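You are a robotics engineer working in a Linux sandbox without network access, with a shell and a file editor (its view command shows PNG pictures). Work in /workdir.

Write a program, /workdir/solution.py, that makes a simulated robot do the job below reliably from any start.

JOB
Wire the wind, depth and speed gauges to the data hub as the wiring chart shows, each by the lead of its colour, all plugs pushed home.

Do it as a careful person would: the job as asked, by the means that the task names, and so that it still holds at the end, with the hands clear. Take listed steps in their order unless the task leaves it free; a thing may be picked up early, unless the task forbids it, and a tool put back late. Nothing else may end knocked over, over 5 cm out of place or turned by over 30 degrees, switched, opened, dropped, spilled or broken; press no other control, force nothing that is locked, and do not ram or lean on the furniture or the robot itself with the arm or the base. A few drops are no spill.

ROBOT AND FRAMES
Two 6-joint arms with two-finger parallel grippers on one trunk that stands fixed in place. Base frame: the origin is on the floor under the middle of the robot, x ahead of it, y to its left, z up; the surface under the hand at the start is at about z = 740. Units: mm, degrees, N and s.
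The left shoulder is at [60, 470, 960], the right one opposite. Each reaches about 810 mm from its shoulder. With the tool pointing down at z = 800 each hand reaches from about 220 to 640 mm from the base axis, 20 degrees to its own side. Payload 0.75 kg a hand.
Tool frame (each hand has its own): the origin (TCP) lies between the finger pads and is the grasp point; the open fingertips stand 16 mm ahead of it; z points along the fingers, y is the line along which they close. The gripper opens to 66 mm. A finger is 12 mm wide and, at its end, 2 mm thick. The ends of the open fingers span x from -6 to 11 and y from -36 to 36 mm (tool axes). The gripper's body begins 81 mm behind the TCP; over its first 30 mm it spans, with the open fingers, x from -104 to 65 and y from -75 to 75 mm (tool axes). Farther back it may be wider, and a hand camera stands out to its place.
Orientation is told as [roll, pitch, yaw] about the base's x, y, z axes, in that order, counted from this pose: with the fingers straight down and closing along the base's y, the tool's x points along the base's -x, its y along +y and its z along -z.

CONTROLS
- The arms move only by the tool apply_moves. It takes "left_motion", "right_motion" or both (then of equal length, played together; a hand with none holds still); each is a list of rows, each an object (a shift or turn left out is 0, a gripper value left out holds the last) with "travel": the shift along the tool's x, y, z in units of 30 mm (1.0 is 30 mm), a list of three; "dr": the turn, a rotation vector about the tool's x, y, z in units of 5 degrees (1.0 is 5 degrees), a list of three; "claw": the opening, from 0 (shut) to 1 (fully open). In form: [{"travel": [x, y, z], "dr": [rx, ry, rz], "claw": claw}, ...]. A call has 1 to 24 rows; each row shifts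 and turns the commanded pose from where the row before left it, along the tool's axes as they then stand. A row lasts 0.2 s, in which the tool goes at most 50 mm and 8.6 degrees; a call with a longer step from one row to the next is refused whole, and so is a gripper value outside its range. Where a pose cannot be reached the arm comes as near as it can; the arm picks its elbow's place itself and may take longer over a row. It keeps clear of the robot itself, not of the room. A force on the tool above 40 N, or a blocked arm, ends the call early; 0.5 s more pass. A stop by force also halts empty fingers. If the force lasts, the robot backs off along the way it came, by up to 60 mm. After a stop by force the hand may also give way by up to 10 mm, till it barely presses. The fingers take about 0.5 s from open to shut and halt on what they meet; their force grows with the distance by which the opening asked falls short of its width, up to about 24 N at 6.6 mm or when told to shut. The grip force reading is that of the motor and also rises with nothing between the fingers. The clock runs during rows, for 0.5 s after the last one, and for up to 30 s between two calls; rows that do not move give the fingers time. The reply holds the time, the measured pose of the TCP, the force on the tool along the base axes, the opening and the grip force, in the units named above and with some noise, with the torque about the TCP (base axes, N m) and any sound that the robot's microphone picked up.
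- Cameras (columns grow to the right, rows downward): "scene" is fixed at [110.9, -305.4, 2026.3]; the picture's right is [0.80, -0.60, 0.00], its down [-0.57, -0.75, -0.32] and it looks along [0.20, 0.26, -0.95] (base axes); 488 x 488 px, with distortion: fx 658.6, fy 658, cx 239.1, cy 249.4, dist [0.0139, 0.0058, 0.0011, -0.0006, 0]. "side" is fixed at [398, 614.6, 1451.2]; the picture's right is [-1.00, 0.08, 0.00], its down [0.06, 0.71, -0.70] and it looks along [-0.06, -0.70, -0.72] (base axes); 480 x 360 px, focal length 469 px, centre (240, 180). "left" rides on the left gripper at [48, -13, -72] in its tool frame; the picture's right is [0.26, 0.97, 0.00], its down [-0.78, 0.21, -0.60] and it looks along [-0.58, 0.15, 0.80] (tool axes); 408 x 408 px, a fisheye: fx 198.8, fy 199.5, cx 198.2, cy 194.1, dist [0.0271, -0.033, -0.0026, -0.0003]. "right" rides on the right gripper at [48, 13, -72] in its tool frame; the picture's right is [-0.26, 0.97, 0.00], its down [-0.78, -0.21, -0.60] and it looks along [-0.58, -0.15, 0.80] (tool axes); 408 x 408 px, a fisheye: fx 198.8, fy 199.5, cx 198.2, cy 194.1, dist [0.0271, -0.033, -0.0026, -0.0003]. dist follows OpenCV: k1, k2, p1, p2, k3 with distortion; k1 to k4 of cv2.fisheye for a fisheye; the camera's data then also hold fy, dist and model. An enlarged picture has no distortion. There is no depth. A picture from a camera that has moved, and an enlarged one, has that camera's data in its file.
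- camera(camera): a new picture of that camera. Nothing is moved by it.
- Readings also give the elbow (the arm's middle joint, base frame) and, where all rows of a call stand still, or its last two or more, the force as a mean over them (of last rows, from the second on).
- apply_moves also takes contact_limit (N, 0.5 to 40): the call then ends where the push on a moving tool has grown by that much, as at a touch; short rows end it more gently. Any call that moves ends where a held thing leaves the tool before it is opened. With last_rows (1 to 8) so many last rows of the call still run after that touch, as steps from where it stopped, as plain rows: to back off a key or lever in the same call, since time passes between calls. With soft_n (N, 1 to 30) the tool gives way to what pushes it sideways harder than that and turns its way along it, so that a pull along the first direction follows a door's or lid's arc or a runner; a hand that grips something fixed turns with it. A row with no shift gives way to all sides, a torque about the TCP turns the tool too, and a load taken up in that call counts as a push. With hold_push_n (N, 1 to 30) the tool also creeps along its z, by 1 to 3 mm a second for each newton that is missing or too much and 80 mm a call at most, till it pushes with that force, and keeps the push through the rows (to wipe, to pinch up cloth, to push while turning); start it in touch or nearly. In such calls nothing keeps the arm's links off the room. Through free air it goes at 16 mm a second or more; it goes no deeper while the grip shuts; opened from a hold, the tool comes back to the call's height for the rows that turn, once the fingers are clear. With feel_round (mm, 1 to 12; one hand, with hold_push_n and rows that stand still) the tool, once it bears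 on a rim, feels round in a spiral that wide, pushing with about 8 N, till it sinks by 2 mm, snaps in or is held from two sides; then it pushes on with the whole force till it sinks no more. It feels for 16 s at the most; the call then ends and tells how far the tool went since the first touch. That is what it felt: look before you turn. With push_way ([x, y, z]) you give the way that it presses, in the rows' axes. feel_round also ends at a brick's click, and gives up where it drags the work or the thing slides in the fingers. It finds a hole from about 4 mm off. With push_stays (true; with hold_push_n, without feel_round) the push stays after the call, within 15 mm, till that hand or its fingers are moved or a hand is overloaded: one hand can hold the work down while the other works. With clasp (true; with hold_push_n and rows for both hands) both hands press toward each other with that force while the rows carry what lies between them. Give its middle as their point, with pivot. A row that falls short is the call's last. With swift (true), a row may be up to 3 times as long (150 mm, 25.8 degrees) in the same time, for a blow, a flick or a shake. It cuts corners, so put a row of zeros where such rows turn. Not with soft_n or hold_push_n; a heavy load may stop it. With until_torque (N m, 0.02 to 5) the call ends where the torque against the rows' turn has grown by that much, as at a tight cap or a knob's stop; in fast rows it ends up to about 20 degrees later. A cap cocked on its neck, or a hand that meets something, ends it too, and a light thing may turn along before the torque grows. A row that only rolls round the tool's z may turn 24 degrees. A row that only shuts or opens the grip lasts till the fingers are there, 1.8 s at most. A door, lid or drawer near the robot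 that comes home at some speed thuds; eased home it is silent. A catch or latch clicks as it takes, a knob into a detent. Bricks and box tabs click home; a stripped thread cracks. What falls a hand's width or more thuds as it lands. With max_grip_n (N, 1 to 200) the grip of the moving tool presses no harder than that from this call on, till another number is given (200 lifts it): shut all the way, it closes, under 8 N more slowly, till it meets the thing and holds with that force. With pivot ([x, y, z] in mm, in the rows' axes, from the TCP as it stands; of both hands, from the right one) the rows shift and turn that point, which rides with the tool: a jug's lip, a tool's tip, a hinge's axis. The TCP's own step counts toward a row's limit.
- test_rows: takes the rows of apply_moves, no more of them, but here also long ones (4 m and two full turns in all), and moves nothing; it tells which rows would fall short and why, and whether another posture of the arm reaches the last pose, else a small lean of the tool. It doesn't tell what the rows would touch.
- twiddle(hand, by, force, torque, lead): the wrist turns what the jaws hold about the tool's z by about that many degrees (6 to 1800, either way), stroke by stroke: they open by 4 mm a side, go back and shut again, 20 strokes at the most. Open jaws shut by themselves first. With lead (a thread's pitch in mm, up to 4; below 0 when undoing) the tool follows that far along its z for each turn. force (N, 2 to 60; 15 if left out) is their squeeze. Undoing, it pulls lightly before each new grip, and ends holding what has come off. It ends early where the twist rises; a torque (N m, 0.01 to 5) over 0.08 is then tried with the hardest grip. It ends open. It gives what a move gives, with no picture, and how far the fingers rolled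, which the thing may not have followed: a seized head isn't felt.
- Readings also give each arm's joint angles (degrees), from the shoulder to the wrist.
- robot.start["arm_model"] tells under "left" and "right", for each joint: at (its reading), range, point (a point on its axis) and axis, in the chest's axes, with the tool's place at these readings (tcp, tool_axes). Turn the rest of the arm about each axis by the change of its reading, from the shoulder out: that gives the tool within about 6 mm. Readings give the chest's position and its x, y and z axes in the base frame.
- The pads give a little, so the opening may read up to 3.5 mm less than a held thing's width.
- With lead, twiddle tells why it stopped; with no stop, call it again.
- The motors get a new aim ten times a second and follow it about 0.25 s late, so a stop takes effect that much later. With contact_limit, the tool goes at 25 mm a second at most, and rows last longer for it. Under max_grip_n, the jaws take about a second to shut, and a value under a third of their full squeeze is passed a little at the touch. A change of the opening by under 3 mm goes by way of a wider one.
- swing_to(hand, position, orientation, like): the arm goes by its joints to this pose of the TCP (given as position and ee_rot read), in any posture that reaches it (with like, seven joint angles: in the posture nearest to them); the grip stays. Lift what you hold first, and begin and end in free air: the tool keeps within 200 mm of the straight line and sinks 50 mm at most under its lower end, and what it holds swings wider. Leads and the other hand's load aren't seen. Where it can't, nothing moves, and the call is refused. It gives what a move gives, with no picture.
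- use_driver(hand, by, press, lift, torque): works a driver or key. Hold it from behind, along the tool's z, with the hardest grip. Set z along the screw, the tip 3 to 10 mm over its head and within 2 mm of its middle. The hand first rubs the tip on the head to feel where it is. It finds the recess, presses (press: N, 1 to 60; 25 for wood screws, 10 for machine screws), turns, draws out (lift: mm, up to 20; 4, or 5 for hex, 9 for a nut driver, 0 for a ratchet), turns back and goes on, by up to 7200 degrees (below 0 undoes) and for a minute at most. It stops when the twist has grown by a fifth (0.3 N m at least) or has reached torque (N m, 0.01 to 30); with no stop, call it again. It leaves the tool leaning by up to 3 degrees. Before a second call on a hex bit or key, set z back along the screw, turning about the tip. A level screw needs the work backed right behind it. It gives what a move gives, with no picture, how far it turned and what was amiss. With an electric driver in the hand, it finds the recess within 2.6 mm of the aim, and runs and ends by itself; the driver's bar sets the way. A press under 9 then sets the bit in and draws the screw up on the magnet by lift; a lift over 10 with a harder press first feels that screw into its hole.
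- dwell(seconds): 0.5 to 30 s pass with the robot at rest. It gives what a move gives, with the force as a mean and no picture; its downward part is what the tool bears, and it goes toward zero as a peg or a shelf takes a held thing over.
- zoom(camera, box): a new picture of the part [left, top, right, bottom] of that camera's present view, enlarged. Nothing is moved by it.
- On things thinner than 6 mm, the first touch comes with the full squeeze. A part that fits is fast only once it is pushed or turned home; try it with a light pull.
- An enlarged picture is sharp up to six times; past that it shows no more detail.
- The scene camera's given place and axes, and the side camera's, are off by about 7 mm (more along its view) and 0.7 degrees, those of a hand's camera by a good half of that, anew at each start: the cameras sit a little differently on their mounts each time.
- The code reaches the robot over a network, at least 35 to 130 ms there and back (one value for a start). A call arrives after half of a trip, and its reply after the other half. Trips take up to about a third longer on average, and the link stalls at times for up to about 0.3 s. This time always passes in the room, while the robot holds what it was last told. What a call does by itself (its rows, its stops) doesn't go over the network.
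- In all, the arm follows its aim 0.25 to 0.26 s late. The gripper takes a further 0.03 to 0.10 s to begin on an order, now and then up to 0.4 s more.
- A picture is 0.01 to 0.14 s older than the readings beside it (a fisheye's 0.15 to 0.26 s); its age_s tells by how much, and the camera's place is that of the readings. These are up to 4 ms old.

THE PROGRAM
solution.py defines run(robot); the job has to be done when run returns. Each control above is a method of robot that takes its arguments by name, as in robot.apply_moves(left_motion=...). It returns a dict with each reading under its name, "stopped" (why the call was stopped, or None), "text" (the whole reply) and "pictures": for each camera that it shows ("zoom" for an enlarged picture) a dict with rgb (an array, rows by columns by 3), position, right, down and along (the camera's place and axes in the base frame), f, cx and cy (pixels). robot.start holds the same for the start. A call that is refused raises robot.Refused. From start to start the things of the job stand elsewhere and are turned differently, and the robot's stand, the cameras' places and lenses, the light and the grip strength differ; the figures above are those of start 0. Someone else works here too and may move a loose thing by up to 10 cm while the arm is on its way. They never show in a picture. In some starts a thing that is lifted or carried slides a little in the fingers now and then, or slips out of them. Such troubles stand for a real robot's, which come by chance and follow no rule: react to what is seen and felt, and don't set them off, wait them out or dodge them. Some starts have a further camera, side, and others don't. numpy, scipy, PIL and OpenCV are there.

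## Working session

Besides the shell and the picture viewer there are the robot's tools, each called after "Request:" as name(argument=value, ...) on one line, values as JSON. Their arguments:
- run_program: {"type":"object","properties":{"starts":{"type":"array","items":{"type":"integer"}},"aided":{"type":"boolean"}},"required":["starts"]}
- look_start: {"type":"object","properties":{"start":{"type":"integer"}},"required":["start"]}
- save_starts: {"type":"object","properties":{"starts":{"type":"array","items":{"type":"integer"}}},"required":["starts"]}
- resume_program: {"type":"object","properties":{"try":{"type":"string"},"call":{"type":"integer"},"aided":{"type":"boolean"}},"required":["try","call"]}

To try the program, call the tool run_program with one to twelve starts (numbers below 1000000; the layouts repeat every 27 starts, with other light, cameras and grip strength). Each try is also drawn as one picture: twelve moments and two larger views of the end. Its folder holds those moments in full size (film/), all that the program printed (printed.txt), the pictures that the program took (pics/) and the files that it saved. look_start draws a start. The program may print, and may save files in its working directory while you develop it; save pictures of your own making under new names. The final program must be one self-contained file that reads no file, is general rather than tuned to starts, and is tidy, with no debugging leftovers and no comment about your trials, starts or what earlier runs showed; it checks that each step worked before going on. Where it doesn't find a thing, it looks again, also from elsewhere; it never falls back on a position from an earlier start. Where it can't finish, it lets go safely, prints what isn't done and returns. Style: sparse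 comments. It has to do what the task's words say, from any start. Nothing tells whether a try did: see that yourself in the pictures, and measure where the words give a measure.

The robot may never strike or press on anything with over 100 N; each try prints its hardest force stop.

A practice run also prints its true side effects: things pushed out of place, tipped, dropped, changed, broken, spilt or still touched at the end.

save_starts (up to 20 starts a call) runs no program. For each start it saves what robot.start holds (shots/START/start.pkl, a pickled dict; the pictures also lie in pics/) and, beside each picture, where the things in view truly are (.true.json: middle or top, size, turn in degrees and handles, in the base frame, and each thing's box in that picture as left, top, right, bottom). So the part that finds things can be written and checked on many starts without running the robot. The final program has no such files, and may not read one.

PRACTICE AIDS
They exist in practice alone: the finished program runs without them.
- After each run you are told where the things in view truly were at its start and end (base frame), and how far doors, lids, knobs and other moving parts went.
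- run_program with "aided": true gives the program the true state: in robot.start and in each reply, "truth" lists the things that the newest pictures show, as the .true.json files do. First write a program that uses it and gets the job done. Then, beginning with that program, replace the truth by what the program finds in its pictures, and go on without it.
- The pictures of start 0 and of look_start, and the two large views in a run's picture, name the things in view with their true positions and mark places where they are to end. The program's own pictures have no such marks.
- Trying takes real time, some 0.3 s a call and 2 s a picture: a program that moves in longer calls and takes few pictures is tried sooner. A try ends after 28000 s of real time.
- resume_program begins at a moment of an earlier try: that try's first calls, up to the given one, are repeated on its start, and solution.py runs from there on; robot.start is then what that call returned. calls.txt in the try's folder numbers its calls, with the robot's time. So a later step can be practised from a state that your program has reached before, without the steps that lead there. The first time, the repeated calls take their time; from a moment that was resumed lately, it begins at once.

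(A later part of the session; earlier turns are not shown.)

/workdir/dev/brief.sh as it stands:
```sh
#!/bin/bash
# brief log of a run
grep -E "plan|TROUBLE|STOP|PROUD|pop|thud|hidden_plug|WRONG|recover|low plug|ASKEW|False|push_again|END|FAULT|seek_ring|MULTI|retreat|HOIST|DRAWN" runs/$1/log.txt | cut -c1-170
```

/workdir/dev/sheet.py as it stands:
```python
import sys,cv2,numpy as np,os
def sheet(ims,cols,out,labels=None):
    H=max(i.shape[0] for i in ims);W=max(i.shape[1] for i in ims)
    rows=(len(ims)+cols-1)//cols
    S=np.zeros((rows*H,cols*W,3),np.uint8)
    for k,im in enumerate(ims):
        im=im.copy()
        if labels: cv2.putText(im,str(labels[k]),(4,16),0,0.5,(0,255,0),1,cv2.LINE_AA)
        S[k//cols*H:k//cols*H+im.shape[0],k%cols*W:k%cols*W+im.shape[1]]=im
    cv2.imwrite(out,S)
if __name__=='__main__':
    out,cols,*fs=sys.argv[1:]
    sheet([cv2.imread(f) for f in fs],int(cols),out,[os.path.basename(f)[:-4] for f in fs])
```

Request:
resume_program(try="036_start1012", call=78)

```text
start 1012: the program ran to its end; ended at 695 s after 356 calls; force stops 0; side effects: none; picture: runs/038_start1012/film.png
truly, at the start (base frame, mm): yellow lead middle [341.0, 165.0, 743.0]; yellow plug middle [407.0, 268.0, 748.0], turned -56.0 degrees; yellow plug middle [461.0, 189.0, 748.0], turned -56.0 degrees; red lead middle [322.0, 49.0, 744.0]; red plug middle [422.0, 117.0, 748.0], turned -77.0 degrees; red plug middle [444.0, 28.0, 748.0], turned -79.0 degrees; blue lead middle [357.0, -2.0, 743.0]; blue plug middle [474.0, -37.0, 748.0], turned -129.0 degrees; blue plug middle [414.0, -112.0, 748.0], turned -126.0 degrees; scrap tray middle [320.0, 385.0, 752.0], turned -90.0 degrees; red t-shirt middle [365.0, -359.0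, 767.0], its own corners (two of the hem, then the upper outer ends) [[393.0, -372.0, 746.0], [404.0, -349.0, 746.0], [354.0, -267.0, 745.0], [458.0, -435.0, 745.0]], the middle of its top edge [351.0, -403.0, 745.0], 25% lying open; new filter element middle [500.0, 378.0, 776.0], turned -90.0 degrees; washing basket middle [488.0, -348.0, 765.0], turned -90.0 degrees; yellow t-shirt middle [593.0, -342.0, 778.0], its own corners (two of the hem, then the upper outer ends) [[610.0, -320.0, 745.0], [602.0, -371.0, 746.0], [630.0, -424.0, 745.0], [543.0, -294.0, 745.0]], the middle of its top edge [596.0, -371.0, 811.0], 18% lying open; wiring chart middle [724.0, 93.0, 873.0], turned -93.0 degrees
truly, at the end (base frame, mm): yellow lead middle [405.0, 60.0, 761.0]; yellow plug middle [508.0, 157.0, 782.0], turned -90.0 degrees; yellow plug middle [508.0, -35.0, 782.0], turned -89.0 degrees; red lead middle [403.0, -45.0, 760.0]; red plug middle [508.0, 47.0, 781.0], turned -88.0 degrees; red plug middle [508.0, -135.0, 782.0], turned -90.0 degrees; blue lead middle [408.0, 173.0, 773.0]; blue plug middle [508.0, 102.0, 781.0], turned -96.0 degrees; blue plug middle [508.0, 240.0, 783.0], turned 91.0 degrees; tee bolt middle [419.0, 607.0, 807.0], turned -140.0 degrees; clogged filter element middle [305.0, 585.0, 776.0], turned -90.0 degrees; red t-shirt middle [365.0, -359.0, 767.0], its own corners (two of the hem, then the upper outer ends) [[393.0, -372.0, 746.0], [404.0, -349.0, 746.0], [354.0, -267.0, 745.0], [458.0, -435.0, 745.0]], the middle of its top edge [351.0, -403.0, 745.0], 25% lying open; scrap tray middle [320.0, 385.0, 752.0], turned -90.0 degrees; new filter element middle [500.0, 378.0, 776.0], turned -90.0 degrees; washing basket middle [488.0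, -348.0, 765.0], turned -90.0 degrees; yellow t-shirt middle [593.0, -342.0, 778.0], its own corners (two of the hem, then the upper outer ends) [[610.0, -320.0, 745.0], [602.0, -371.0, 746.0], [630.0, -424.0, 745.0], [543.0, -294.0, 745.0]], the middle of its top edge [596.0, -371.0, 811.0], 18% lying open
arm model given True
calls 351 troubles 0
```

```bash
cd /workdir; bash dev/brief.sh 038_start1012 | cut -c1-150 | head -70; grep -c "heard: snap" runs/038_start1012/log.txt; cd runs/038_start1012; python3 ../../dev/sheet.py ../../tmp/s.png 3 $(ls dbg/top???.png | tail -n +3)
```

```text
[ 80  223] plan blue (-221,150 h45) -> 137.5: left pitch 15 ASIDE cost 20 open 22 RELAY to (-250,170 h75)
[ 92  256] hoist HOIST [-69.6 -38.8 371.6]
[101  274] plan blue (-146,-78 h-67) -> 0.0: left pitch 15 ASIDE RELAY to (-230,-115 h-75)
[121  310] plan red (-200,-16 h-22) -> -237.5: left pitch 25 RELAY to (-140,-205 h-30)
[139  345] plan blue (-266,174 h68) -> 137.5: left pitch 15 ASIDE RELAY to (-250,185 h75)
[156  376] plan red (-150,-10 h8) -> -55.0: left pitch 25 roll 0
[168  397] sight ring 0.69 tip [-41.3   5.1  -0.9] apex [-16.2  -0.2  -7. ] pitch 25.1 shift [15.2 -9.9 -1.1] tilt [ 2.3 -1.8 -2.4] MULTI first 0.12 n
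[189  430] plan red (-146,-200 h-30) -> -237.5: right pitch 25 roll 0
[201  451] sight ring 0.66 tip [-35.5  -1.3   2. ] apex [-18.1   0.1  -6.7] pitch 23.8 shift [ 5.6 -1.8 -0.5] tilt [ 1.1 -0.6  3.1] MULTI first 0.66 n
[215  474] plan yellow (-62,89 h8) -> -137.5: left pitch 25 roll -20
[240  515] enter False [0. 0.] [ 1.2 -6.1  4. ]
[262  550] plan yellow (-95,124 h60) -> 55.0: left pitch 25 roll 0
[289  595] plan blue (-217,-109 h-75) -> 0.0: left pitch 16 roll 0
[294  606]    ASKEW lying 0.71 -> 1.0 moved [ 1.3  1.1 -2.5] turned [ 6.6 -0.4  0.7]
[302  617]    ASKEW held 0.66 -> 0.79 moved [-3.  -0.4  3.5] turned [-2.4  1.6  0.6]
[305  620]    ASKEW held 0.67 -> 0.82 moved [-2.7 -0.4  3.2] turned [-1.4  1.1  0.5]
[316  639] plan blue (-248,180 h98) -> 137.5: left pitch 25 roll 0
[321  649]    ASKEW lying 0.71 -> 0.96 moved [ 3.1  1.2 -3.6] turned [ 8.7 -2.6 -0.2]
[330  664]    ASKEW held 0.55 -> 0.87 moved [ 0.2  0.3 -0.8] turned [3.1 1.1 1.1]
[333  667]    ASKEW held 0.6 -> 0.88 moved [ 0.   0.  -0.7] turned [3.  1.3 0. ]
[351  695] END
6
```

View /workdir/tmp/s.png

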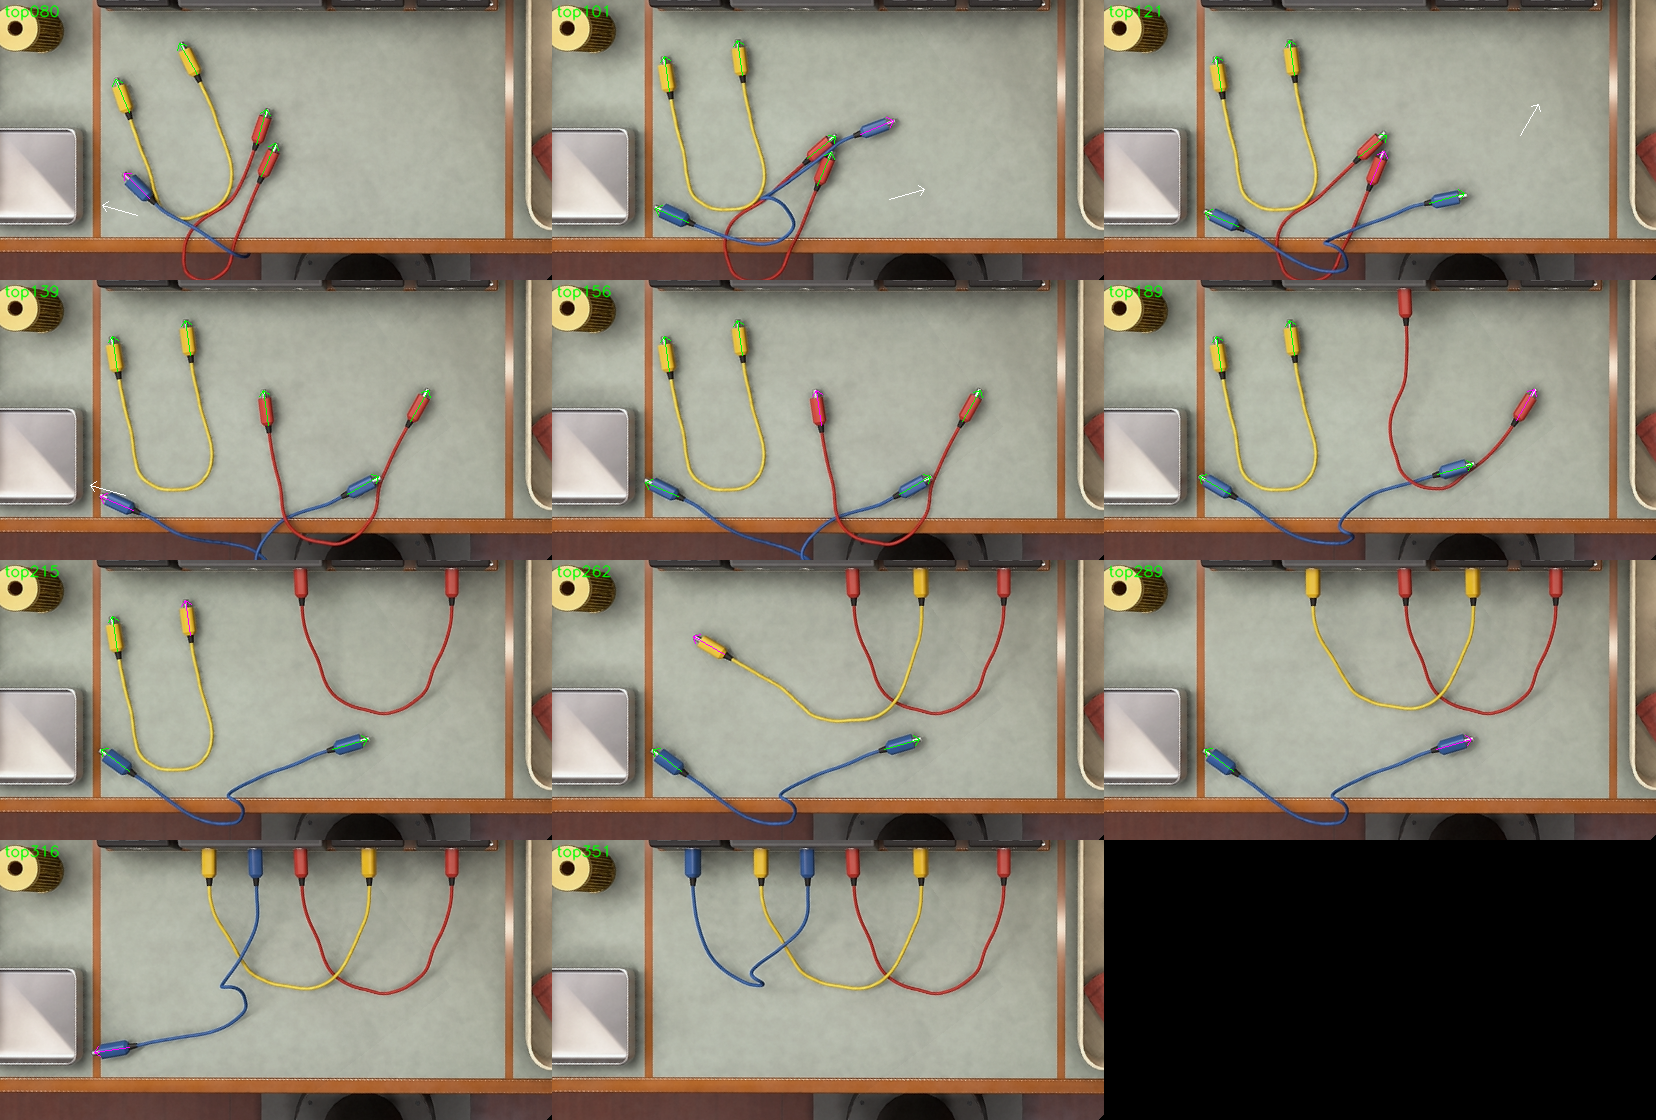

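```bash
cd /workdir && ls && ls dev && mkdir -p dev/v35 && cp dev/p1_core.py dev/p2_arm.py dev/p3_job.py dev/v35/ && awk 'length>120 {print FILENAME": "FNR}' dev/p[123]_*.py; wc -l dev/p[123]_*.py; cat dev/build.py
```

```text
dbg
dev
pics
runs
shots
solution.py
start0
tmp
ba.py
ba2.py
base.py
brief.sh
build.py
e1.py
e2.py
e3.py
e4.py
e5.py
ed.py
fake.py
faults.py
geo.py
kin.py
load.py
old_p3.py
p1_core.py
p2_arm.py
p3_job.py
plot.py
plugfit.py
replay.py
resume.py
risk.py
sheet.py
short.py
t_stop.py
v15
v26
v28
v29
v31
v32
v33
v34
view.py
wrap.py
wrap2.py
x1.py
x2.py
  608 dev/p1_core.py
  300 dev/p2_arm.py
  701 dev/p3_job.py
 1609 total
import sys
parts = ['p1_core', 'p2_arm'] + sys.argv[1:]
open('/workdir/solution.py', 'w').write(''.join(open(f'/workdir/dev/{p}.py').read() for p in parts))
compile(open('/workdir/solution.py').read(), 'solution.py', 'exec')
```

```bash
cd /workdir && sed -n 1,420p dev/p3_job.py
```

```text
# ---------------------------------------------------------------- grips

def tool_pose(position, heading=0.0, pitch=0.0):
    return pose(position, turn([0, 0, heading]) @ turn([0, -pitch, 0]) @ TOOL_DOWN)


def grip_pose(pitch, heading=0.0):
    """The tool's pose in the frame of a plug that it grips from above."""
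    return tool_pose([GRIP_X, 0, 1 - PLUG_HALF], heading, pitch) @ pose(-FINGERTIP)


GRIP_X = -19.0
STAND_OFF = 35.0
WIDEST_GAP = 2.2
MOST_STEPS = 36
PLUG_WIDTHS = (13.0, 18.5)
CABLE_WIDTHS = (0.8, 4.8)
PLUGGING_GRIPS = (grip_pose(25), grip_pose(16))
MOVING_GRIPS = (grip_pose(15), grip_pose(0), grip_pose(25), grip_pose(0, 180), grip_pose(20, 180), grip_pose(-12))
HELD_TWISTS = tuple(product((0, -25, 25, 45), (0, 15, -15), (0,)))
LYING_TWISTS = tuple(product((0, -25, 25, 45), (0, 15, 30), (0, -18, 18)))
HAND_CORNERS = np.array([[x, y, -81] for x in (-104, -20, 65) for y in (-70, 0, 70)] + [[60, 0, -60]], float)
FINGER_ZONE = plane_grid([GRIP_X - 10, -18, 0], [1.5, 0, 0], [0, 1, 0], (15, 37)).reshape(-1, 3)
PIN_ZONE = plane_grid([-8, -6, 0], [1.5, 0, 0], [0, 1.5, 0], (13, 9))
FREE_WIDTH = (-320.0, 235.0)  # of the counter before the panel, in the panel's frame
LYING = PLUG_HALF - SOCKET_HEIGHT
COUNTER_HALVES = [cube([-110, y, 0], [200, 175, 40]) for y in (135, -175)]
CHART_LOOKOUTS = ((230, 110, 310, 53), (190, 100, 270, 57), (270, 130, 330, 52))
COUNTER_LOOKOUTS = ((300, 165, 360, 31), (280, 210, 390, 30))

# A place to grip a lead: a plug's pose, or a like one on its cable, so far behind the plug.
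Handle = namedtuple("Handle", "cost pose behind opening")
# How to move a plug; without a place to put it down, it goes into its socket.
Plan = namedtuple("Plan", "hand handle grip place")


def middle_of(plug):
    return apply(plug, PLUG_MIDDLE)


def distance(first, second):
    return np.linalg.norm(middle_of(first) - middle_of(second))


def loop_depth(span):
    """How far a lead's loop reaches back from two plugs that lie so far apart."""
    return np.sqrt(np.maximum(CABLE_LENGTH ** 2 - 1.7 * span ** 2, 0)) / 2 - SLEEVE_END[0]


def lying_plug(middle, heading, dip=0.0):
    return level_pose(middle, heading) @ pose(rotation=turn(dip * LEFT)) @ pose(-PLUG_MIDDLE)


# ---------------------------------------------------------------- the job

class Job:
    def __init__(self, robot):
        self.robot = robot
        self.hands = [Hand(robot, side) for side in ("left", "right")]
        self.camera = None  # the fixed camera that shows the panel
        self.camera_shift = np.eye(4)
        self.panel = None
        self.top = None
        self.edge = None  # the counter's front edge, along the panel's x
        self.wiring = {}  # socket: colour
        self.order = []
        self.gaps = {}  # socket: how far the plug in it seems to stand out
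        self.snapped = {}  # socket: the widest gap with which its plug still counts as home
        self.loose = {}  # colour: the poses of the plugs on the counter
        self.misses = []  # hands and places where a grip failed
        self.jams = []  # hands and sockets where plugging in failed
        self.rests = {colour: [] for colour in COLOURS}  # where plugs were put down on their way
        self.clearings = 0
        self.held = None  # the pose of the held plug in the tool's frame

    def socket(self, y, roll=0.0):
        return self.panel @ pose([0, y, 0], turn([roll, 0, 0]))

    def local(self, points):
        return apply(inv(self.panel), points)

    def sockets(self, colour):
        return sorted(y for y, wanted in self.wiring.items() if wanted == colour)

    def open_sockets(self, colour):
        return [y for y in self.sockets(colour) if y not in self.gaps]

    def anchors(self, colour):
        return [self.socket(y) for y in self.sockets(colour) if y in self.gaps]

    def hangs(self, colour):
        """Whether a loose lead shows only one plug; the other may hang over the counter's edge."""
        return len(self.loose[colour]) == 1 and not self.anchors(colour)

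    def is_home(self, y):
        return self.gaps.get(y, np.inf) < self.snapped.get(y, -np.inf)

    def park(self, hand, aside=470, height=1020):
        rest = tool_pose([330, aside * hand.sign, height], pitch=(height - 1020) / 5)
        if np.linalg.norm(hand.pose[:3, 3] - rest[:3, 3]) > 40:
            rise = max(TABLE_Z + 160 - hand.pose[2, 3], 0)
            hand.move(pose(rise * (UP + 0.5 * unit(rest[:3, 3] - hand.pose[:3, 3]) * [1, 1, 0])) @ hand.pose, rest)

    # Looking

    def fixed_view(self, points):
        """An enlarged picture of the points from the fixed camera."""
        box = View(self.robot.start["pictures"][self.camera], self.camera_shift).box(points)
        return View(self.robot.zoom(camera=self.camera, box=box)["pictures"]["zoom"], self.camera_shift)

    def find_panel(self):
        """The panel's pose; its known height sets the fixed camera's right."""
        for rest in ((470, 1020), (200, 1140), (330, 1140)):
            self.clear_view(*rest)
            for self.camera in [name for name in ("scene", "side") if name in self.robot.start["pictures"]]:
                view = self.fixed_view(cube([540, 0, TABLE_Z + 80], [150, 450, 40]))
                rough = spot_panel(view, pose([500, 50, TABLE_Z + SOCKET_HEIGHT]), (140, 240))
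                if rough is None:
                    continue
                views = [self.fixed_view(apply(rough, half)) for half in COUNTER_HALVES]
                panel, share = fit_displays(views, rough, rough @ pose([40, -50, 50]), [10, 10, 12, 0.01, 0.01, 3])
                if share > 0.7:
                    self.camera_shift = pose((TABLE_Z + SOCKET_HEIGHT - panel[2, 3]) * UP)
                    return self.camera_shift @ panel
        raise Trouble("the gauges aren't to be seen")

    def hand_view(self, hand, back, aside, height, pitch):
        """A picture from a hand held high, with its camera level."""
        station = self.panel @ tool_pose([-back, aside * hand.sign - 40, height], pitch=pitch)
        try:
            hand.move(station @ level_pose([0, 0, 0], 90 - heading_of(hand.mount)), opening=8, rest=3)
            return hand.look_down(self.panel)
        finally:
            self.clear_view()

    def read_chart(self):
        for station in CHART_LOOKOUTS:
            for hand in self.hands:
                with suppress(Trouble):
                    return read_wiring(self.hand_view(hand, *station), self.panel)
        return read_wiring(self.fixed_view(apply(self.panel, cube([120, -50, 110], [110, 260, 100]))), self.panel)

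    def overviews(self):
        """Ways to get pictures of the counter's two halves, the handiest first."""
        eye = View(self.robot.start["pictures"][self.camera]).eye
        if unit(eye - apply(self.panel, [-120, -50, LYING]))[2] > 0.89:
            yield lambda: [self.fixed_view(apply(self.panel, half)) for half in COUNTER_HALVES]
        for station in COUNTER_LOOKOUTS:
            yield lambda: [self.hand_view(hand, *station) for hand in self.hands]

    def gap(self, views, y):
        """How far the plug in a socket stands out from home; None if there is none."""
        half, colour = int(y < -20), self.wiring[y]
        plug, share = fit_plug(views[half], colour, self.socket(y), [4, 2, 0.1, 0.1, 2, 2], (5, 3, 3))
        gap, aside, _ = PLUG_MIDDLE - apply(inv(self.socket(y)), middle_of(plug))
        body, _ = views[half].sample(apply(plug, plane_grid([-28, -4, 0], [2, 0, 0], [0, 2, 0], (12, 5))))
        filled = colour_masks(body / self.top.whites[half])[colour].mean()
        return gap if filled + share > (0.7 if y in self.snapped else 1.3) and gap < 8 and abs(aside) < 4 else None

    def loose_plugs(self, colour):
        """The plugs of a colour that lie on the counter, as many as it has open sockets."""
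        sights = [(eye, unit(middle_of(anchor) - eye)) for anchor in self.anchors(colour) for eye in self.top.eyes]
        plugs = []
        for score, plug in self.top.plugs(colour):
            seated = any(np.linalg.norm(np.cross(middle_of(plug) - eye, sight)) < 12 for eye, sight in sights)
            among_other_things = not FREE_WIDTH[0] < self.local(middle_of(plug))[1] < FREE_WIDTH[1]
            if not seated and score > (0.62 if among_other_things else 0.45):
                plugs.append(plug)
        return plugs[:len(self.open_sockets(colour))]

    def take_stock(self, views):
        """Finds the plugs in the sockets and on the counter; tells how many are missing."""
        self.top = TopView(views, self.panel @ pose([-160, -20, LYING]), (175, 345))
        self.edge = self.local(apply(self.top.frame, [self.top.front_edge(), 0, 0]))[0]
        self.gaps = {y: gap for y in self.wiring if (gap := self.gap(views, y)) is not None}
        self.loose = {colour: self.loose_plugs(colour) if self.open_sockets(colour) else [] for colour in COLOURS}
        return len(self.wiring) - len(self.gaps) - sum(map(len, self.loose.values()))

    def survey(self):
        """Takes stock, and again from elsewhere while a plug is missing."""
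        looks = []
        for overview in self.overviews():
            with suppress(Trouble):
                views = overview()
                looks.append((self.take_stock(views), views))
                if not looks[-1][0]:
                    break
        else:
            if not looks:
                raise Trouble("the counter isn't to be seen")
            self.take_stock(min(looks, key=lambda look: look[0])[1])
        self.snapped = {y: gap for y, gap in self.snapped.items() if y in self.gaps}

    def hidden_plug(self, colour):
        """A plug that doesn't show is taken to be where its cable ends, and is drawn out by that."""
        tops = [self.top] + [TopView([view], self.top.frame, self.top.half) for view in self.top.views]
        path = max((top.follow(colour, anchor) for top in tops for anchor in self.anchors(colour)), key=len, default=[])
        if len(path) * CABLE_STEP < 120:
            return []
        plug = path[-1] @ level_pose([0, 0, 0], 180) @ pose(-SLEEVE_END)
        self.misses += [(hand, plug) for hand in self.hands] * 4
        return [plug]

    def prepare(self, hand):
        """Ties a hand's readings to its fingertips and to the panel."""
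        y = 95 if hand.sign > 0 else -137
        for back in (220, 245, 195):
            stations = [self.panel @ tool_pose([d - back, y + d, 70]) for d in (-20, 0, 20)]
            hand.move(raised(stations[0], 80), opening=FULL_OPENING)
            if hand.find_fingertips(stations):
                break
        for aside, back in ((0, 87), (-25, 110), (25, 130)):
            hand.move(self.panel @ tool_pose([-back, y + aside, 76], pitch=40), rest=3)
            if hand.find_sockets(self.panel, hand.look()):
                return
        raise Trouble(f"the {hand.side} hand doesn't see the sockets")

    # Planning

    def fits(self, hand, tool, margin=0.0):
        """Whether a hand can stand and hover there, clear of the panel and above what stands beside it."""
        x, y, z = apply(inv(self.panel) @ tool, HAND_CORNERS).T
        beside = (y < FREE_WIDTH[0]) | (y > FREE_WIDTH[1])
        needed = np.where(x > -15, np.clip(42 + 0.5 * x, 35, 80), np.where(beside, 24, -30))
        return bool(np.all(z > needed)) and hand.near(raised(tool, 55), margin - 10) and hand.ease(tool) > margin

    def ease_at(self, hand, grip, y, roll):
        return hand.ease(self.socket(y, roll) @ pose([3, 0, 0]) @ grip)

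    def roll_for(self, hand, grip, y):
        """The least roll about the pin with which a hand reaches a socket with room to push."""
        return max(-hand.sign * np.arange(0, 31, 5), key=lambda roll: min(self.ease_at(hand, grip, y, roll), 7))

    def takers(self, y, leeway):
        """The hands and grips that can plug into a socket, from the handiest to one worse by the leeway."""
        options = []
        for hand, (rank, grip) in product(self.hands, enumerate(PLUGGING_GRIPS)):
            roll = self.roll_for(hand, grip, y)
            if self.ease_at(hand, grip, y, roll) > 4:
                options.append((abs(roll) + 12 * rank + 25 * self.jams.count((hand, y)), hand, grip))
        if not options:
            raise Trouble("no hand reaches a socket")
        options.sort(key=lambda option: option[0])
        return [(hand, grip) for cost, hand, grip in options if cost <= options[0][0] + leeway]

    def pairs(self, colour):
        """A lead's loose plugs with their sockets, in an order that neither crosses nor drags it."""
        plugs, sockets = self.loose[colour], self.open_sockets(colour)
        if len(plugs) < len(sockets):
            return [(plug, min(sockets, key=lambda y: distance(plug, self.socket(y)))) for plug in plugs]
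        left = sum((plug[:3, 1] for plug in plugs), self.panel[:3, 1])

        def rank(pair):
            ways = [(distance(plug, self.socket(pair[1])), plug is pair[0]) for plug in plugs]
            return sum(-way if own else 5 * max(way - CABLE_LENGTH, 0) for way, own in ways)

        return sorted(zip(sorted(plugs, key=lambda plug: middle_of(plug) @ left), sockets), key=rank)

    def clearance(self, colours, points):
        """How far points lie outside the loops that these leads are yet to form."""
        x, y, _ = np.moveaxis(self.local(points), -1, 0)
        least, corner = np.full(np.shape(x), np.inf), 55
        for colour in filter(self.open_sockets, colours):
            low, high = self.sockets(colour)
            beyond = np.stack([-x - loop_depth(high - low), np.maximum(low - y, y - high)]) + corner
            outside = np.linalg.norm(np.maximum(beyond, 0), axis=0) + np.minimum(beyond.max(0), 0) - corner
            least = np.minimum(least, outside)
        return least

    def in_the_way(self, order):
        """The loose plugs that an earlier lead would cover or push off the counter, the longest way first."""
        tasks = []
        for rank, colour in enumerate(order):
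            for plug, y in self.pairs(colour):
                clearance = self.clearance(order[:rank], middle_of(plug))
                if clearance < (250 if self.local(middle_of(plug))[0] < self.edge + 20 else 28):
                    tasks.append((colour, plug, y))
        return sorted(tasks, key=lambda task: -distance(task[1], self.socket(task[2])))

    def best_order(self):
        """The order of the leads: few plugs in the way, and the long ways last."""
        ways = {colour: sum(distance(plug, self.socket(y)) for plug, y in self.pairs(colour)) for colour in self.loose}
        return min(permutations(sorted(ways)), key=lambda order: 250 * len(self.in_the_way(order))
                   - sum(rank * ways[colour] for rank, colour in enumerate(order)))

    def handle(self, colour, place, behind):
        """Rates a place to grip by the room that the fingers have there."""
        half = CABLE_HALF if behind else PLUG_HALF
        zone, beside = apply(place, FINGER_ZONE), np.abs(FINGER_ZONE[:, 1]) - half
        met = self.top.at(self.top.others(colour), zone) | self.top.at(self.top.masks[colour], zone) & (beside > 7)
        room = np.sort(np.append(beside[met], [10] * 4))[3]
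        x, y, _ = self.local(zone).T
        under = any(np.any((x > -60) & (np.abs(y - taken) < 14)) for taken in self.gaps)
        cost = 2 * max(8 - room, 0) + 20 * np.clip(3.5 - room, 0, 5) + 250 * under
        cost += 30 + 0.12 * behind if behind else 0
        return Handle(cost, place, behind, 2 * (half + np.clip(room - 1.5, 3, 6)))

    def handles(self, colour, plug):
        """Where to grip a plug or its cable, the best first."""
        handles = [self.handle(colour, plug, 0.0)]
        for count, point in list(enumerate(self.top.follow(colour, plug), 1))[2:52:2]:
            behind = count * CABLE_STEP + GRIP_X - SLEEVE_END[0]
            handles.append(self.handle(colour, point @ pose([-GRIP_X, 0, 0]), behind))
        return sorted(handles, key=lambda handle: handle.cost)

    def swept(self, colours):
        """What lies inside these leads' loose loops, as a picture; it would be dragged along."""
        picture = np.zeros(self.top.source.shape, np.uint8)
        for colour in colours:
            points = [point[:3, 3] for plug in self.loose[colour] for point in [plug] + self.top.follow(colour, plug)]
            if points:
                cv2.fillConvexPoly(picture, cv2.convexHull(self.top.cells(np.array(points))[:, ::-1].copy()), 1)
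        return picture

    def shove(self, colour, plug, partner, middles):
        """How far a lead's loop would push other plugs toward the counter's edge, with its plug put at these places."""
        end, ends = self.local(middle_of(partner)), self.local(np.vstack([middle_of(plug), middles]))
        bights = (ends[:, 0] + end[0]) / 2 - loop_depth(np.linalg.norm(ends - end, axis=1))
        pushed = np.zeros(len(middles))
        for other in [other for name in COLOURS if name != colour for other in self.loose[name]]:
            x, y, _ = self.local(middle_of(other))
            behind = np.abs(2 * y - ends[1:, 1] - end[1]) < np.abs(ends[1:, 1] - end[1]) + 60
            pushed += behind * np.maximum(bights[0] - bights[1:] - max(x - self.edge - 70, 0), 0)
        return pushed

    def resting_places(self, colour, plug, handle):
        """Places on the counter where a plug could be put down, as (cost, pose), the best first."""
        taken = cv2.morphologyEx(np.uint8(self.top.masks[colour]), cv2.MORPH_OPEN, np.ones((7, 7))) > 0
        taken &= np.linalg.norm(self.top.grid - middle_of(plug), axis=2) > 22
        room = cv2.distanceTransform(np.uint8(~(taken | self.top.others(colour))), cv2.DIST_L2, 5) * self.top.CELL
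        earlier = self.order[:self.order.index(colour)]

        # A plug drawn by its cable trails, and so points back to where it lay.
        x, y, heading = np.mgrid[-280:-69:10, -265:201:15, -90:91:181 if handle.behind else 15].reshape(3, -1)
        middles = apply(self.panel, np.stack([x, y, np.full(len(x), LYING)], 1))
        back = middle_of(plug) - middles
        heading = np.degrees(np.arctan2(back[:, 1], back[:, 0])) if handle.behind else heading + heading_of(self.panel)
        ways = turn(np.outer(heading, UP))[:, :, 0]
        tails = middles - max(handle.behind, 60) * ways
        spines = middles[:, None] + ways[:, None] * np.array([22, 7, -3, -13, -28])[:, None]
        travel, turning = np.linalg.norm(back, axis=1), np.abs(wrap(heading - heading_of(handle.pose)))

        cost = -np.minimum((self.top.at(room, spines) + [15, 0, 0, 0, 10]).min(1), 35)
        cost += 0.04 * travel + 0.06 * np.abs(heading) + 0.04 * turning
        cost += 1.5 * np.maximum(50 - self.clearance(earlier, middles), 0)
        cost += 40 * self.top.at(self.swept(earlier), spines).max(1)
        cost += 2 * np.maximum(self.edge + 35 - x, 0) + np.maximum(self.edge + 15 - self.local(tails)[:, 0], 0)
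        for bight in self.top.follow(colour, plug)[:45][-1:]:
            cost += 25 * (1 - (unit(middles - bight[:3, 3]) * ways).sum(1))
        loose_ends = [other for other in self.loose[colour] if other is not plug]
        for partner in loose_ends:
            crossed = apply(inv(partner), middles)[:, 1] * apply(inv(partner), middle_of(plug))[1] < 0
            cost += 30 * crossed
        for partner in self.anchors(colour) + loose_ends:
            cost += 0.12 * np.maximum(200 - np.linalg.norm(middles - middle_of(partner), axis=1), 0)
            cost += 2 * self.shove(colour, plug, partner, middles)
        for anchor in self.anchors(colour):
            taut = np.linalg.norm(tails - apply(anchor, SLEEVE_END), axis=1) + max(handle.behind, 60) + 30
            cost += 5 * np.maximum(taut - CABLE_LENGTH, 0)
        for used in self.rests[colour]:
            cost += 40 * (np.linalg.norm(middles - middle_of(used), axis=1) < 45)
        if handle.behind:
            cost += 2 * np.maximum(70 - travel, 0) + 0.5 * np.maximum(turning - 50, 0)
            fingers = self.local(middles - handle.behind * ways)
            cost[(fingers[:, 0] > -60) | (fingers[:, 1] < y.min() - 15) | (fingers[:, 1] > y.max() + 15)] = np.inf
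        return [(cost[k], lying_plug(middles[k], heading[k])) for k in cost.argsort()[:2500]]

    def relay(self, colour, plug, handle, givers, takers, urgent, limit):
        """The best hand, grip and place for putting a plug down, if it can be where a taker reaches it."""
        best = (100 + limit, None)
        for cost, place in self.resting_places(colour, plug, handle) if givers else []:
            if cost >= best[0]:
                break
            # A cable that hangs over the edge swings a freed plug round toward the panel.
            swung = lying_plug(middle_of(place), heading_of(place) / 3)
            if not all(any(self.fits(hand, lie @ grip, 6) for hand, grip in takers) for lie in (place, swung)):
                cost += 150 if urgent else 25
            goal = place @ pose([-handle.behind, 0, 0])
            for hand, grip in givers if cost < best[0] else []:
                if (hand.near(raised(goal @ grip, 65), 0) and self.fits(hand, goal @ grip, 1)
                        and abs(hand.wrist(goal @ grip) - hand.wrist(handle.pose @ grip)) < 170):
                    best = (cost, Plan(hand, handle, grip, goal))
                    break
        return best[1]

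    def plan(self, colour, plug, y, aside, limit):
        """How to take a plug toward its socket with a grip that costs no more than the limit."""
        takers = self.takers(y, limit / 3.5 + 4 * len(self.rests[colour]))
        for handle in self.handles(colour, plug):
            failed = [hand for hand, place in self.misses if distance(place, handle.pose) < 40]
            hands = [hand for hand in self.hands if handle.cost + 45 * failed.count(hand) <= limit]
            direct = not aside and not handle.behind
            for hand, grip in takers if direct else []:
                if hand in hands and self.fits(hand, plug @ grip):
                    return Plan(hand, handle, grip, None)
            givers = [(hand, grip) for grip in MOVING_GRIPS for hand in hands if self.fits(hand, handle.pose @ grip)]
            if plan := self.relay(colour, plug, handle, givers, takers, direct, limit):
                return plan
        return None

    def tasks(self):
        """What could be done next, the best first: plug, socket, whether it only goes aside, dearest grip."""
        for colour, limit in product(filter(self.hangs, self.order), (70, 250)):
            yield colour, *self.pairs(colour)[0], True, limit
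        for task in self.in_the_way(self.order) if self.clearings < 5 else []:
            yield *task, True, 70
        for colour in filter(self.open_sockets, self.order):
            self.loose[colour] = self.loose[colour] or self.hidden_plug(colour)
            for limit in (70, 140, 250, 400):
                for plug, y in self.pairs(colour):
                    yield colour, plug, y, False, limit

    # Handling

    def adapted(self, hand, plug, grip):
        """The grip for a plug that may be tipped: it follows the plug as far as the hand has room."""
        pivot = pose([GRIP_X, 0, 0])
        grips = [pivot @ pose(rotation=turn(-share * dip_of(plug) * LEFT)) @ inv(pivot) @ grip for share in (0, 0.5, 1)]
```

```bash
cd /workdir && sed -n 420,710p dev/p3_job.py
```

```text
        grips = [pivot @ pose(rotation=turn(-share * dip_of(plug) * LEFT)) @ inv(pivot) @ grip for share in (0, 0.5, 1)]
        return next((grip for grip in grips if self.fits(hand, plug @ grip, -4)), grips[-1])

    def locate(self, hand, colour, plug, grip):
        """A lying plug's pose as the hand sees it from close above."""
        near = TopView([hand.look()], pose(middle_of(plug)), (70, 70)).plugs(colour)
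        near = [seen for _, seen in near if distance(seen, plug) < 35]
        if not near:
            raise Trouble(f"the {colour} plug isn't where it was")
        plug = near[0]
        for _ in range(3):
            tool = plug @ self.adapted(hand, plug, grip)
            if not self.fits(hand, tool, -4):
                raise Trouble(f"the {colour} plug has moved out of reach")
            hand.move(raised(tool, 32), step=10, rest=2)
            view = hand.zoom(hand.box(apply(plug, cube([-20, 0, 0], [32, 16, 14]))))
            seen, share = fit_askew_plug(view, colour, plug, [4, 4, 3, 3, 3, 8], LYING_TWISTS)
            if share < 0.45:
                raise Trouble(f"the {colour} plug isn't clearly to be seen")
            middle = np.maximum(middle_of(seen), [-np.inf, -np.inf, TABLE_Z + PLUG_HALF - 2])
            before, plug = plug, lying_plug(middle, heading_of(seen), dip_of(seen) if abs(dip_of(seen)) > 8 else 0)
            if distance(before, plug) < 7 and np.linalg.norm(turn_vector((inv(before) @ plug)[:3, :3])) < 10:
                break
        return plug

    def locate_cable(self, hand, colour, place):
        """A place on a cable as the hand sees it from close above."""
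        point = place @ pose([GRIP_X, 0, CABLE_HALF - PLUG_HALF])
        near = TopView([hand.look()], pose(point[:3, 3]), (45, 45))
        shown = cv2.GaussianBlur(np.float32(near.masks[colour]), (0, 0), 1.2)
        line = np.outer(np.arange(-10, 11, 2), [1, 0, 0])
        options = [(aside, bend) for aside in range(-12, 13) for bend in range(-20, 21, 10)]
        scores = [near.at(shown, apply(point @ level_pose([0, aside, 0], bend), line)).mean() - 0.01 * abs(aside)
                  for aside, bend in options]
        if max(scores) < 0.35:
            raise Trouble(f"the {colour} cable isn't where it was")
        aside, bend = options[np.argmax(scores)]
        return place @ level_pose([GRIP_X, aside, 0], bend) @ pose([-GRIP_X, 0, 0])

    def close_on(self, hand, place, grip, widths):
        hand.move(raised(place @ grip, 18), step=6)
        hand.move(place @ grip, step=4, way=-UP)
        hand.move(hand.pose)
        hand.grip(0)
        if not widths[0] < hand.width < widths[1]:
            raise Trouble(f"the fingers closed to {hand.width} mm")
        self.held = inv(grip)

    def free_pin(self, hand, colour, plug):
        """Draws a gripped plug back if its pin lies under another lead, which it would hook."""
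        covered = self.top.at(self.top.others(colour), apply(plug, PIN_ZONE)).mean() > 0.06
        drawn = pose(3 * UP - 24 * plug[:3, 0]) @ hand.pose
        if covered and self.fits(hand, drawn, -4):
            hand.move(drawn, step=6)

    def pick(self, hand, colour, handle, grip):
        above = pose([0, 15 * hand.sign, 140]) @ handle.pose @ grip
        hand.move(above, raised(handle.pose @ grip, 55), opening=APPROACH_OPENING, rest=2)
        if handle.behind:
            place, widths = raised(self.locate_cable(hand, colour, handle.pose), -4), CABLE_WIDTHS
        else:
            place, widths = self.locate(hand, colour, handle.pose, grip), PLUG_WIDTHS
            grip = self.adapted(hand, place, grip)
        if handle.opening < APPROACH_OPENING:
            hand.grip(handle.opening)
        self.close_on(hand, place, grip, widths)
        if not handle.behind:
            self.free_pin(hand, colour, handle.pose)
        back = np.clip(self.local(hand.pose[:3, 3])[0] + 65, 0, 20)
        hand.move(pose(30 * UP - back * self.panel[:3, 0]) @ hand.pose, step=8, rest=2)

    def carry(self, hand, goal):
        """Takes the held plug over the other leads to a pose."""
        ends = [hand.pose @ self.held, goal]
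        height = TABLE_Z + SOCKET_HEIGHT + 30
        stations = [raised(end, max(height - end[2, 3], 0)) for end in ends] + [goal]
        hand.move(*[station @ inv(self.held) for station in stations], step=15, rest=2)

    def let_go(self, hand):
        hand.move(hand.pose)
        hand.grip(APPROACH_OPENING)
        away = np.cross(np.cross(hand.pose[:3, 1], UP), hand.pose[:3, 1])
        self.held = None
        hand.move(pose(55 * away) @ hand.pose, step=10)

    def hoist(self, hand, goal):
        """Lifts a lead by the held plug till its other end dangles over the counter, well to the side of the goal."""
        tops = [self.panel @ tool_pose([-70, y, 380], pitch=55) for y in range(-260, 171, 20)]
        top = max(tops, key=lambda top: (min(hand.ease(top), 5), distance(top, goal)))
        hand.move(raised(hand.pose, 50), top, step=15, rest=5)

    def put_down(self, hand, colour, place):
        if self.hangs(colour):
            self.hoist(hand, place)
        self.carry(hand, raised(place, 12))
        hand.move(raised(place, 1.5) @ inv(self.held), step=4, way=-UP)
        self.let_go(hand)

    def pin_tip(self, hand, socket):
        """Where the held plug's pin ends, in the socket's frame."""
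        return apply(inv(socket) @ hand.pose @ self.held, [PIN_LENGTH, 0, 0])

    def aim(self, socket, depth, aside=(0, 0)):
        """The tool's pose that brings the pin's end to a depth in the socket."""
        return socket @ pose([depth - PIN_LENGTH, *aside]) @ inv(self.held)

    def sight(self, hand, y):
        """Measures the held plug in pictures that also show its socket, and returns them."""
        plug = hand.pose @ self.held
        points = np.vstack([apply(plug, cube([-20, 0, 0], [22, 11, 11])),
                            apply(self.socket(y), cube([0, 0, 0], [0, 13, 13]))])
        views = [hand.look(), hand.zoom(hand.box(points))]
        plug, share = fit_askew_plug(views[1], self.wiring[y], plug, [4, 1.5, 3, 2, 8, 2], HELD_TWISTS)
        if share < 0.45:
            raise Trouble(f"the {self.wiring[y]} plug isn't in the fingers as it should be")
        self.held = inv(hand.pose) @ plug
        return views

    def seek_ring(self, hand, y, socket):
        """Shifts the plug about before the panel until the socket's ring shows between the fingers."""
        shift = hand.shift
        for up, aside in product((0, 8, -8), (0, 12, -12)):
            hand.shift = shift + self.panel[:3, :3] @ [0, aside, up]
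            hand.move(self.aim(socket, -STAND_OFF), step=6, rest=2)
            if hand.sight_ring(self.panel, self.sight(hand, y), y):
                return
        raise Trouble("the socket isn't clearly to be seen")

    def line_up(self, hand, y, socket):
        """Holds the plug straight before its socket, with the ring in sight."""
        for _ in range(4):
            if not hand.sight_ring(self.panel, self.sight(hand, y), y):
                self.seek_ring(hand, y, socket)
            if np.linalg.norm(turn_vector((inv(hand.pose) @ self.aim(socket, 0))[:3, :3])) < 5:
                return
            hand.move(self.aim(socket, -STAND_OFF), step=6, rest=2)
        raise Trouble("the plug doesn't come straight before its socket")

    def enter(self, hand, socket, aside):
        """Nudges the pin into the socket's mouth."""
        for _ in range(3):
            hand.move(self.aim(socket, -3, aside), step=1.5)
            if np.linalg.norm(self.pin_tip(hand, socket)[1:] - aside) < 1.4:
                break
            hand.move(self.aim(socket, -12, aside), step=3)
            hand.move(self.aim(socket, -7, aside), step=1.5)
        for _ in range(3):
            hand.move(self.aim(socket, 4.5, aside), step=1.0, way=socket[:3, 0])
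            tip = self.pin_tip(hand, socket)
            if tip[0] > 2.2 or np.linalg.norm(tip[1:] - aside) > 2.2:
                break
        return tip[0] > 2.2

    def push_home(self, hand, socket):
        """Pushes harder and harder; tells whether the plug snapped in."""
        for force in (4, 9, 13, 17, 22, 27):
            tip = self.pin_tip(hand, socket)
            if hand.heard_snap or np.linalg.norm(tip[1:]) > 4:
                break
            goal = self.aim(socket, max(tip[0], PIN_LENGTH), tip[1:] / 2)
            hand.move(goal, step=1.0, rest=3, way=socket[:3, 0], force=force)
        hand.move(hand.pose, rest=2)
        return hand.heard_snap

    def plug_in(self, hand, y, grip):
        socket = self.socket(y, self.roll_for(hand, grip, y))
        self.carry(hand, socket @ pose([-STAND_OFF - PIN_LENGTH, 0, 0]))
        for aside in np.array([(0, 0), (0, 0), (0, -1.3), (0, 1.3), (1.3, 0), (-1.3, 0)]):
            self.line_up(hand, y, socket)
            socket = self.socket(y, self.roll_for(hand, inv(self.held), y))
            hand.move(self.aim(socket, -10), step=4, rest=2)
            hand.sight_panel(self.panel, self.sight(hand, y), (3, 2, 1, 1))
            if self.enter(hand, socket, aside) and self.push_home(hand, socket):
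                return self.let_go(hand)
            hand.move(self.aim(socket, -10), self.aim(socket, -STAND_OFF), step=3, rest=2)
        raise Trouble(f"the {self.wiring[y]} plug doesn't go home")

    def push_again(self, hand, y, grip):
        """Grips a plug that seems to stand proud of its socket and pushes it home."""
        socket = self.socket(y, self.roll_for(hand, grip, y))
        plug = socket @ pose([-self.gaps[y], 0, 0])
        stations = raised(pose([-50, 0, 0]) @ plug @ grip, 100), raised(pose([-20, 0, 0]) @ plug @ grip, 35)
        hand.move(*stations, opening=APPROACH_OPENING, rest=3)
        hand.sight_panel(self.panel, [hand.look()], (5, 3, 2, 1, 1), [4, 4, 4, 1, 1, 1])
        self.close_on(hand, plug, grip, PLUG_WIDTHS)
        hand.sight_panel(self.panel, self.sight(hand, y), (2, 1, 1))
        if not self.push_home(hand, socket):
            hand.sight_panel(self.panel, self.sight(hand, y), (2, 1, 1))
            if y not in self.snapped or self.pin_tip(hand, socket)[0] < PIN_LENGTH - WIDEST_GAP:
                raise Trouble(f"the {self.wiring[y]} plug doesn't go home")
            self.snapped[y] = self.gaps[y] + 1
        self.let_go(hand)

    def recover(self, hand):
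        """Puts down what the hand may hold, and takes the hand up."""
        if self.held is not None and hand.width > 1 and not hand.heard_snap:
            plug = inv(self.panel) @ hand.pose @ self.held
            back = self.panel @ pose([min(-80 - plug[0, 3], 0), 0, 0])
            place = back @ level_pose([*plug[:2, 3], LYING + 2], heading_of(plug))
            self.held, held = None, self.held
            hand.move(back @ plug @ inv(held), place @ inv(held), step=6)
        self.let_go(hand)

    def step(self):
        """Does the next thing that can be done."""
        for y in self.gaps:
            if not self.is_home(y):
                hand, grip = self.takers(y, 0)[0]
                return self.seat(self.push_again, hand, y, grip)
        for colour, plug, y, aside, limit in self.tasks():
            if plan := self.plan(colour, plug, y, aside, limit):
                break
        else:
            raise Trouble("no hand can get at a loose plug")
        hand, handle, grip, place = plan
        self.clearings += aside
        if not self.attempt(hand, lambda: self.pick(hand, colour, handle, grip)):
            self.misses.append((hand, handle.pose))
        elif place is not None:
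            self.rests[colour] += [] if aside else [place]
            self.attempt(hand, lambda: self.put_down(hand, colour, place))
        else:
            self.seat(self.plug_in, hand, y, grip)

    def seat(self, action, hand, y, grip):
        """Runs an action that is to get a plug home, and notes how it went."""
        if not self.attempt(hand, lambda: action(hand, y, grip)):
            self.jams.append((hand, y))
        if hand.heard_snap:
            self.snapped.setdefault(y, WIDEST_GAP)

    def attempt(self, hand, action):
        """Runs an action; if it fails, leaves the hand empty and clear."""
        hand.heard_snap = False
        try:
            action()
            return True
        except Trouble:
            hand.tilt, hand.shift = hand.trusted
            try:
                self.recover(hand)
            except Trouble:
                self.held = None
                hand.retreat()
            return False

    def clear_view(self, *rest):
        for hand in self.hands:
            if not any(self.attempt(hand, lambda: self.park(hand, *rest)) for _ in range(3)):
                raise Trouble(f"the {hand.side} arm doesn't get out of the way")

    def work(self):
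        self.panel = self.find_panel()
        for hand in self.hands:
            self.clear_view()
            if not any(self.attempt(hand, lambda: self.prepare(hand)) for _ in range(2)):
                raise Trouble(f"the {hand.side} hand doesn't see the sockets")
        self.clear_view()
        self.wiring = self.read_chart()
        self.survey()
        self.order = self.best_order()
        for _ in range(MOST_STEPS):
            if all(map(self.is_home, self.wiring)):
                return
            self.step()
            self.clear_view()
            self.survey()


def run(robot):
    job = Job(robot)
    try:
        job.work()
    except (Trouble, robot.Refused) as trouble:
        print(f"Gave up: {trouble}.")
        with suppress(Trouble):
            job.clear_view()
    if not job.wiring:
        print("Not done: no lead is plugged in.")
    for y, colour in job.wiring.items():
        if not job.is_home(y):
            print(f"Not done: the {colour} lead isn't home in {'the hub' if y in HUB_SOCKETS else 'its gauge'}.")
```

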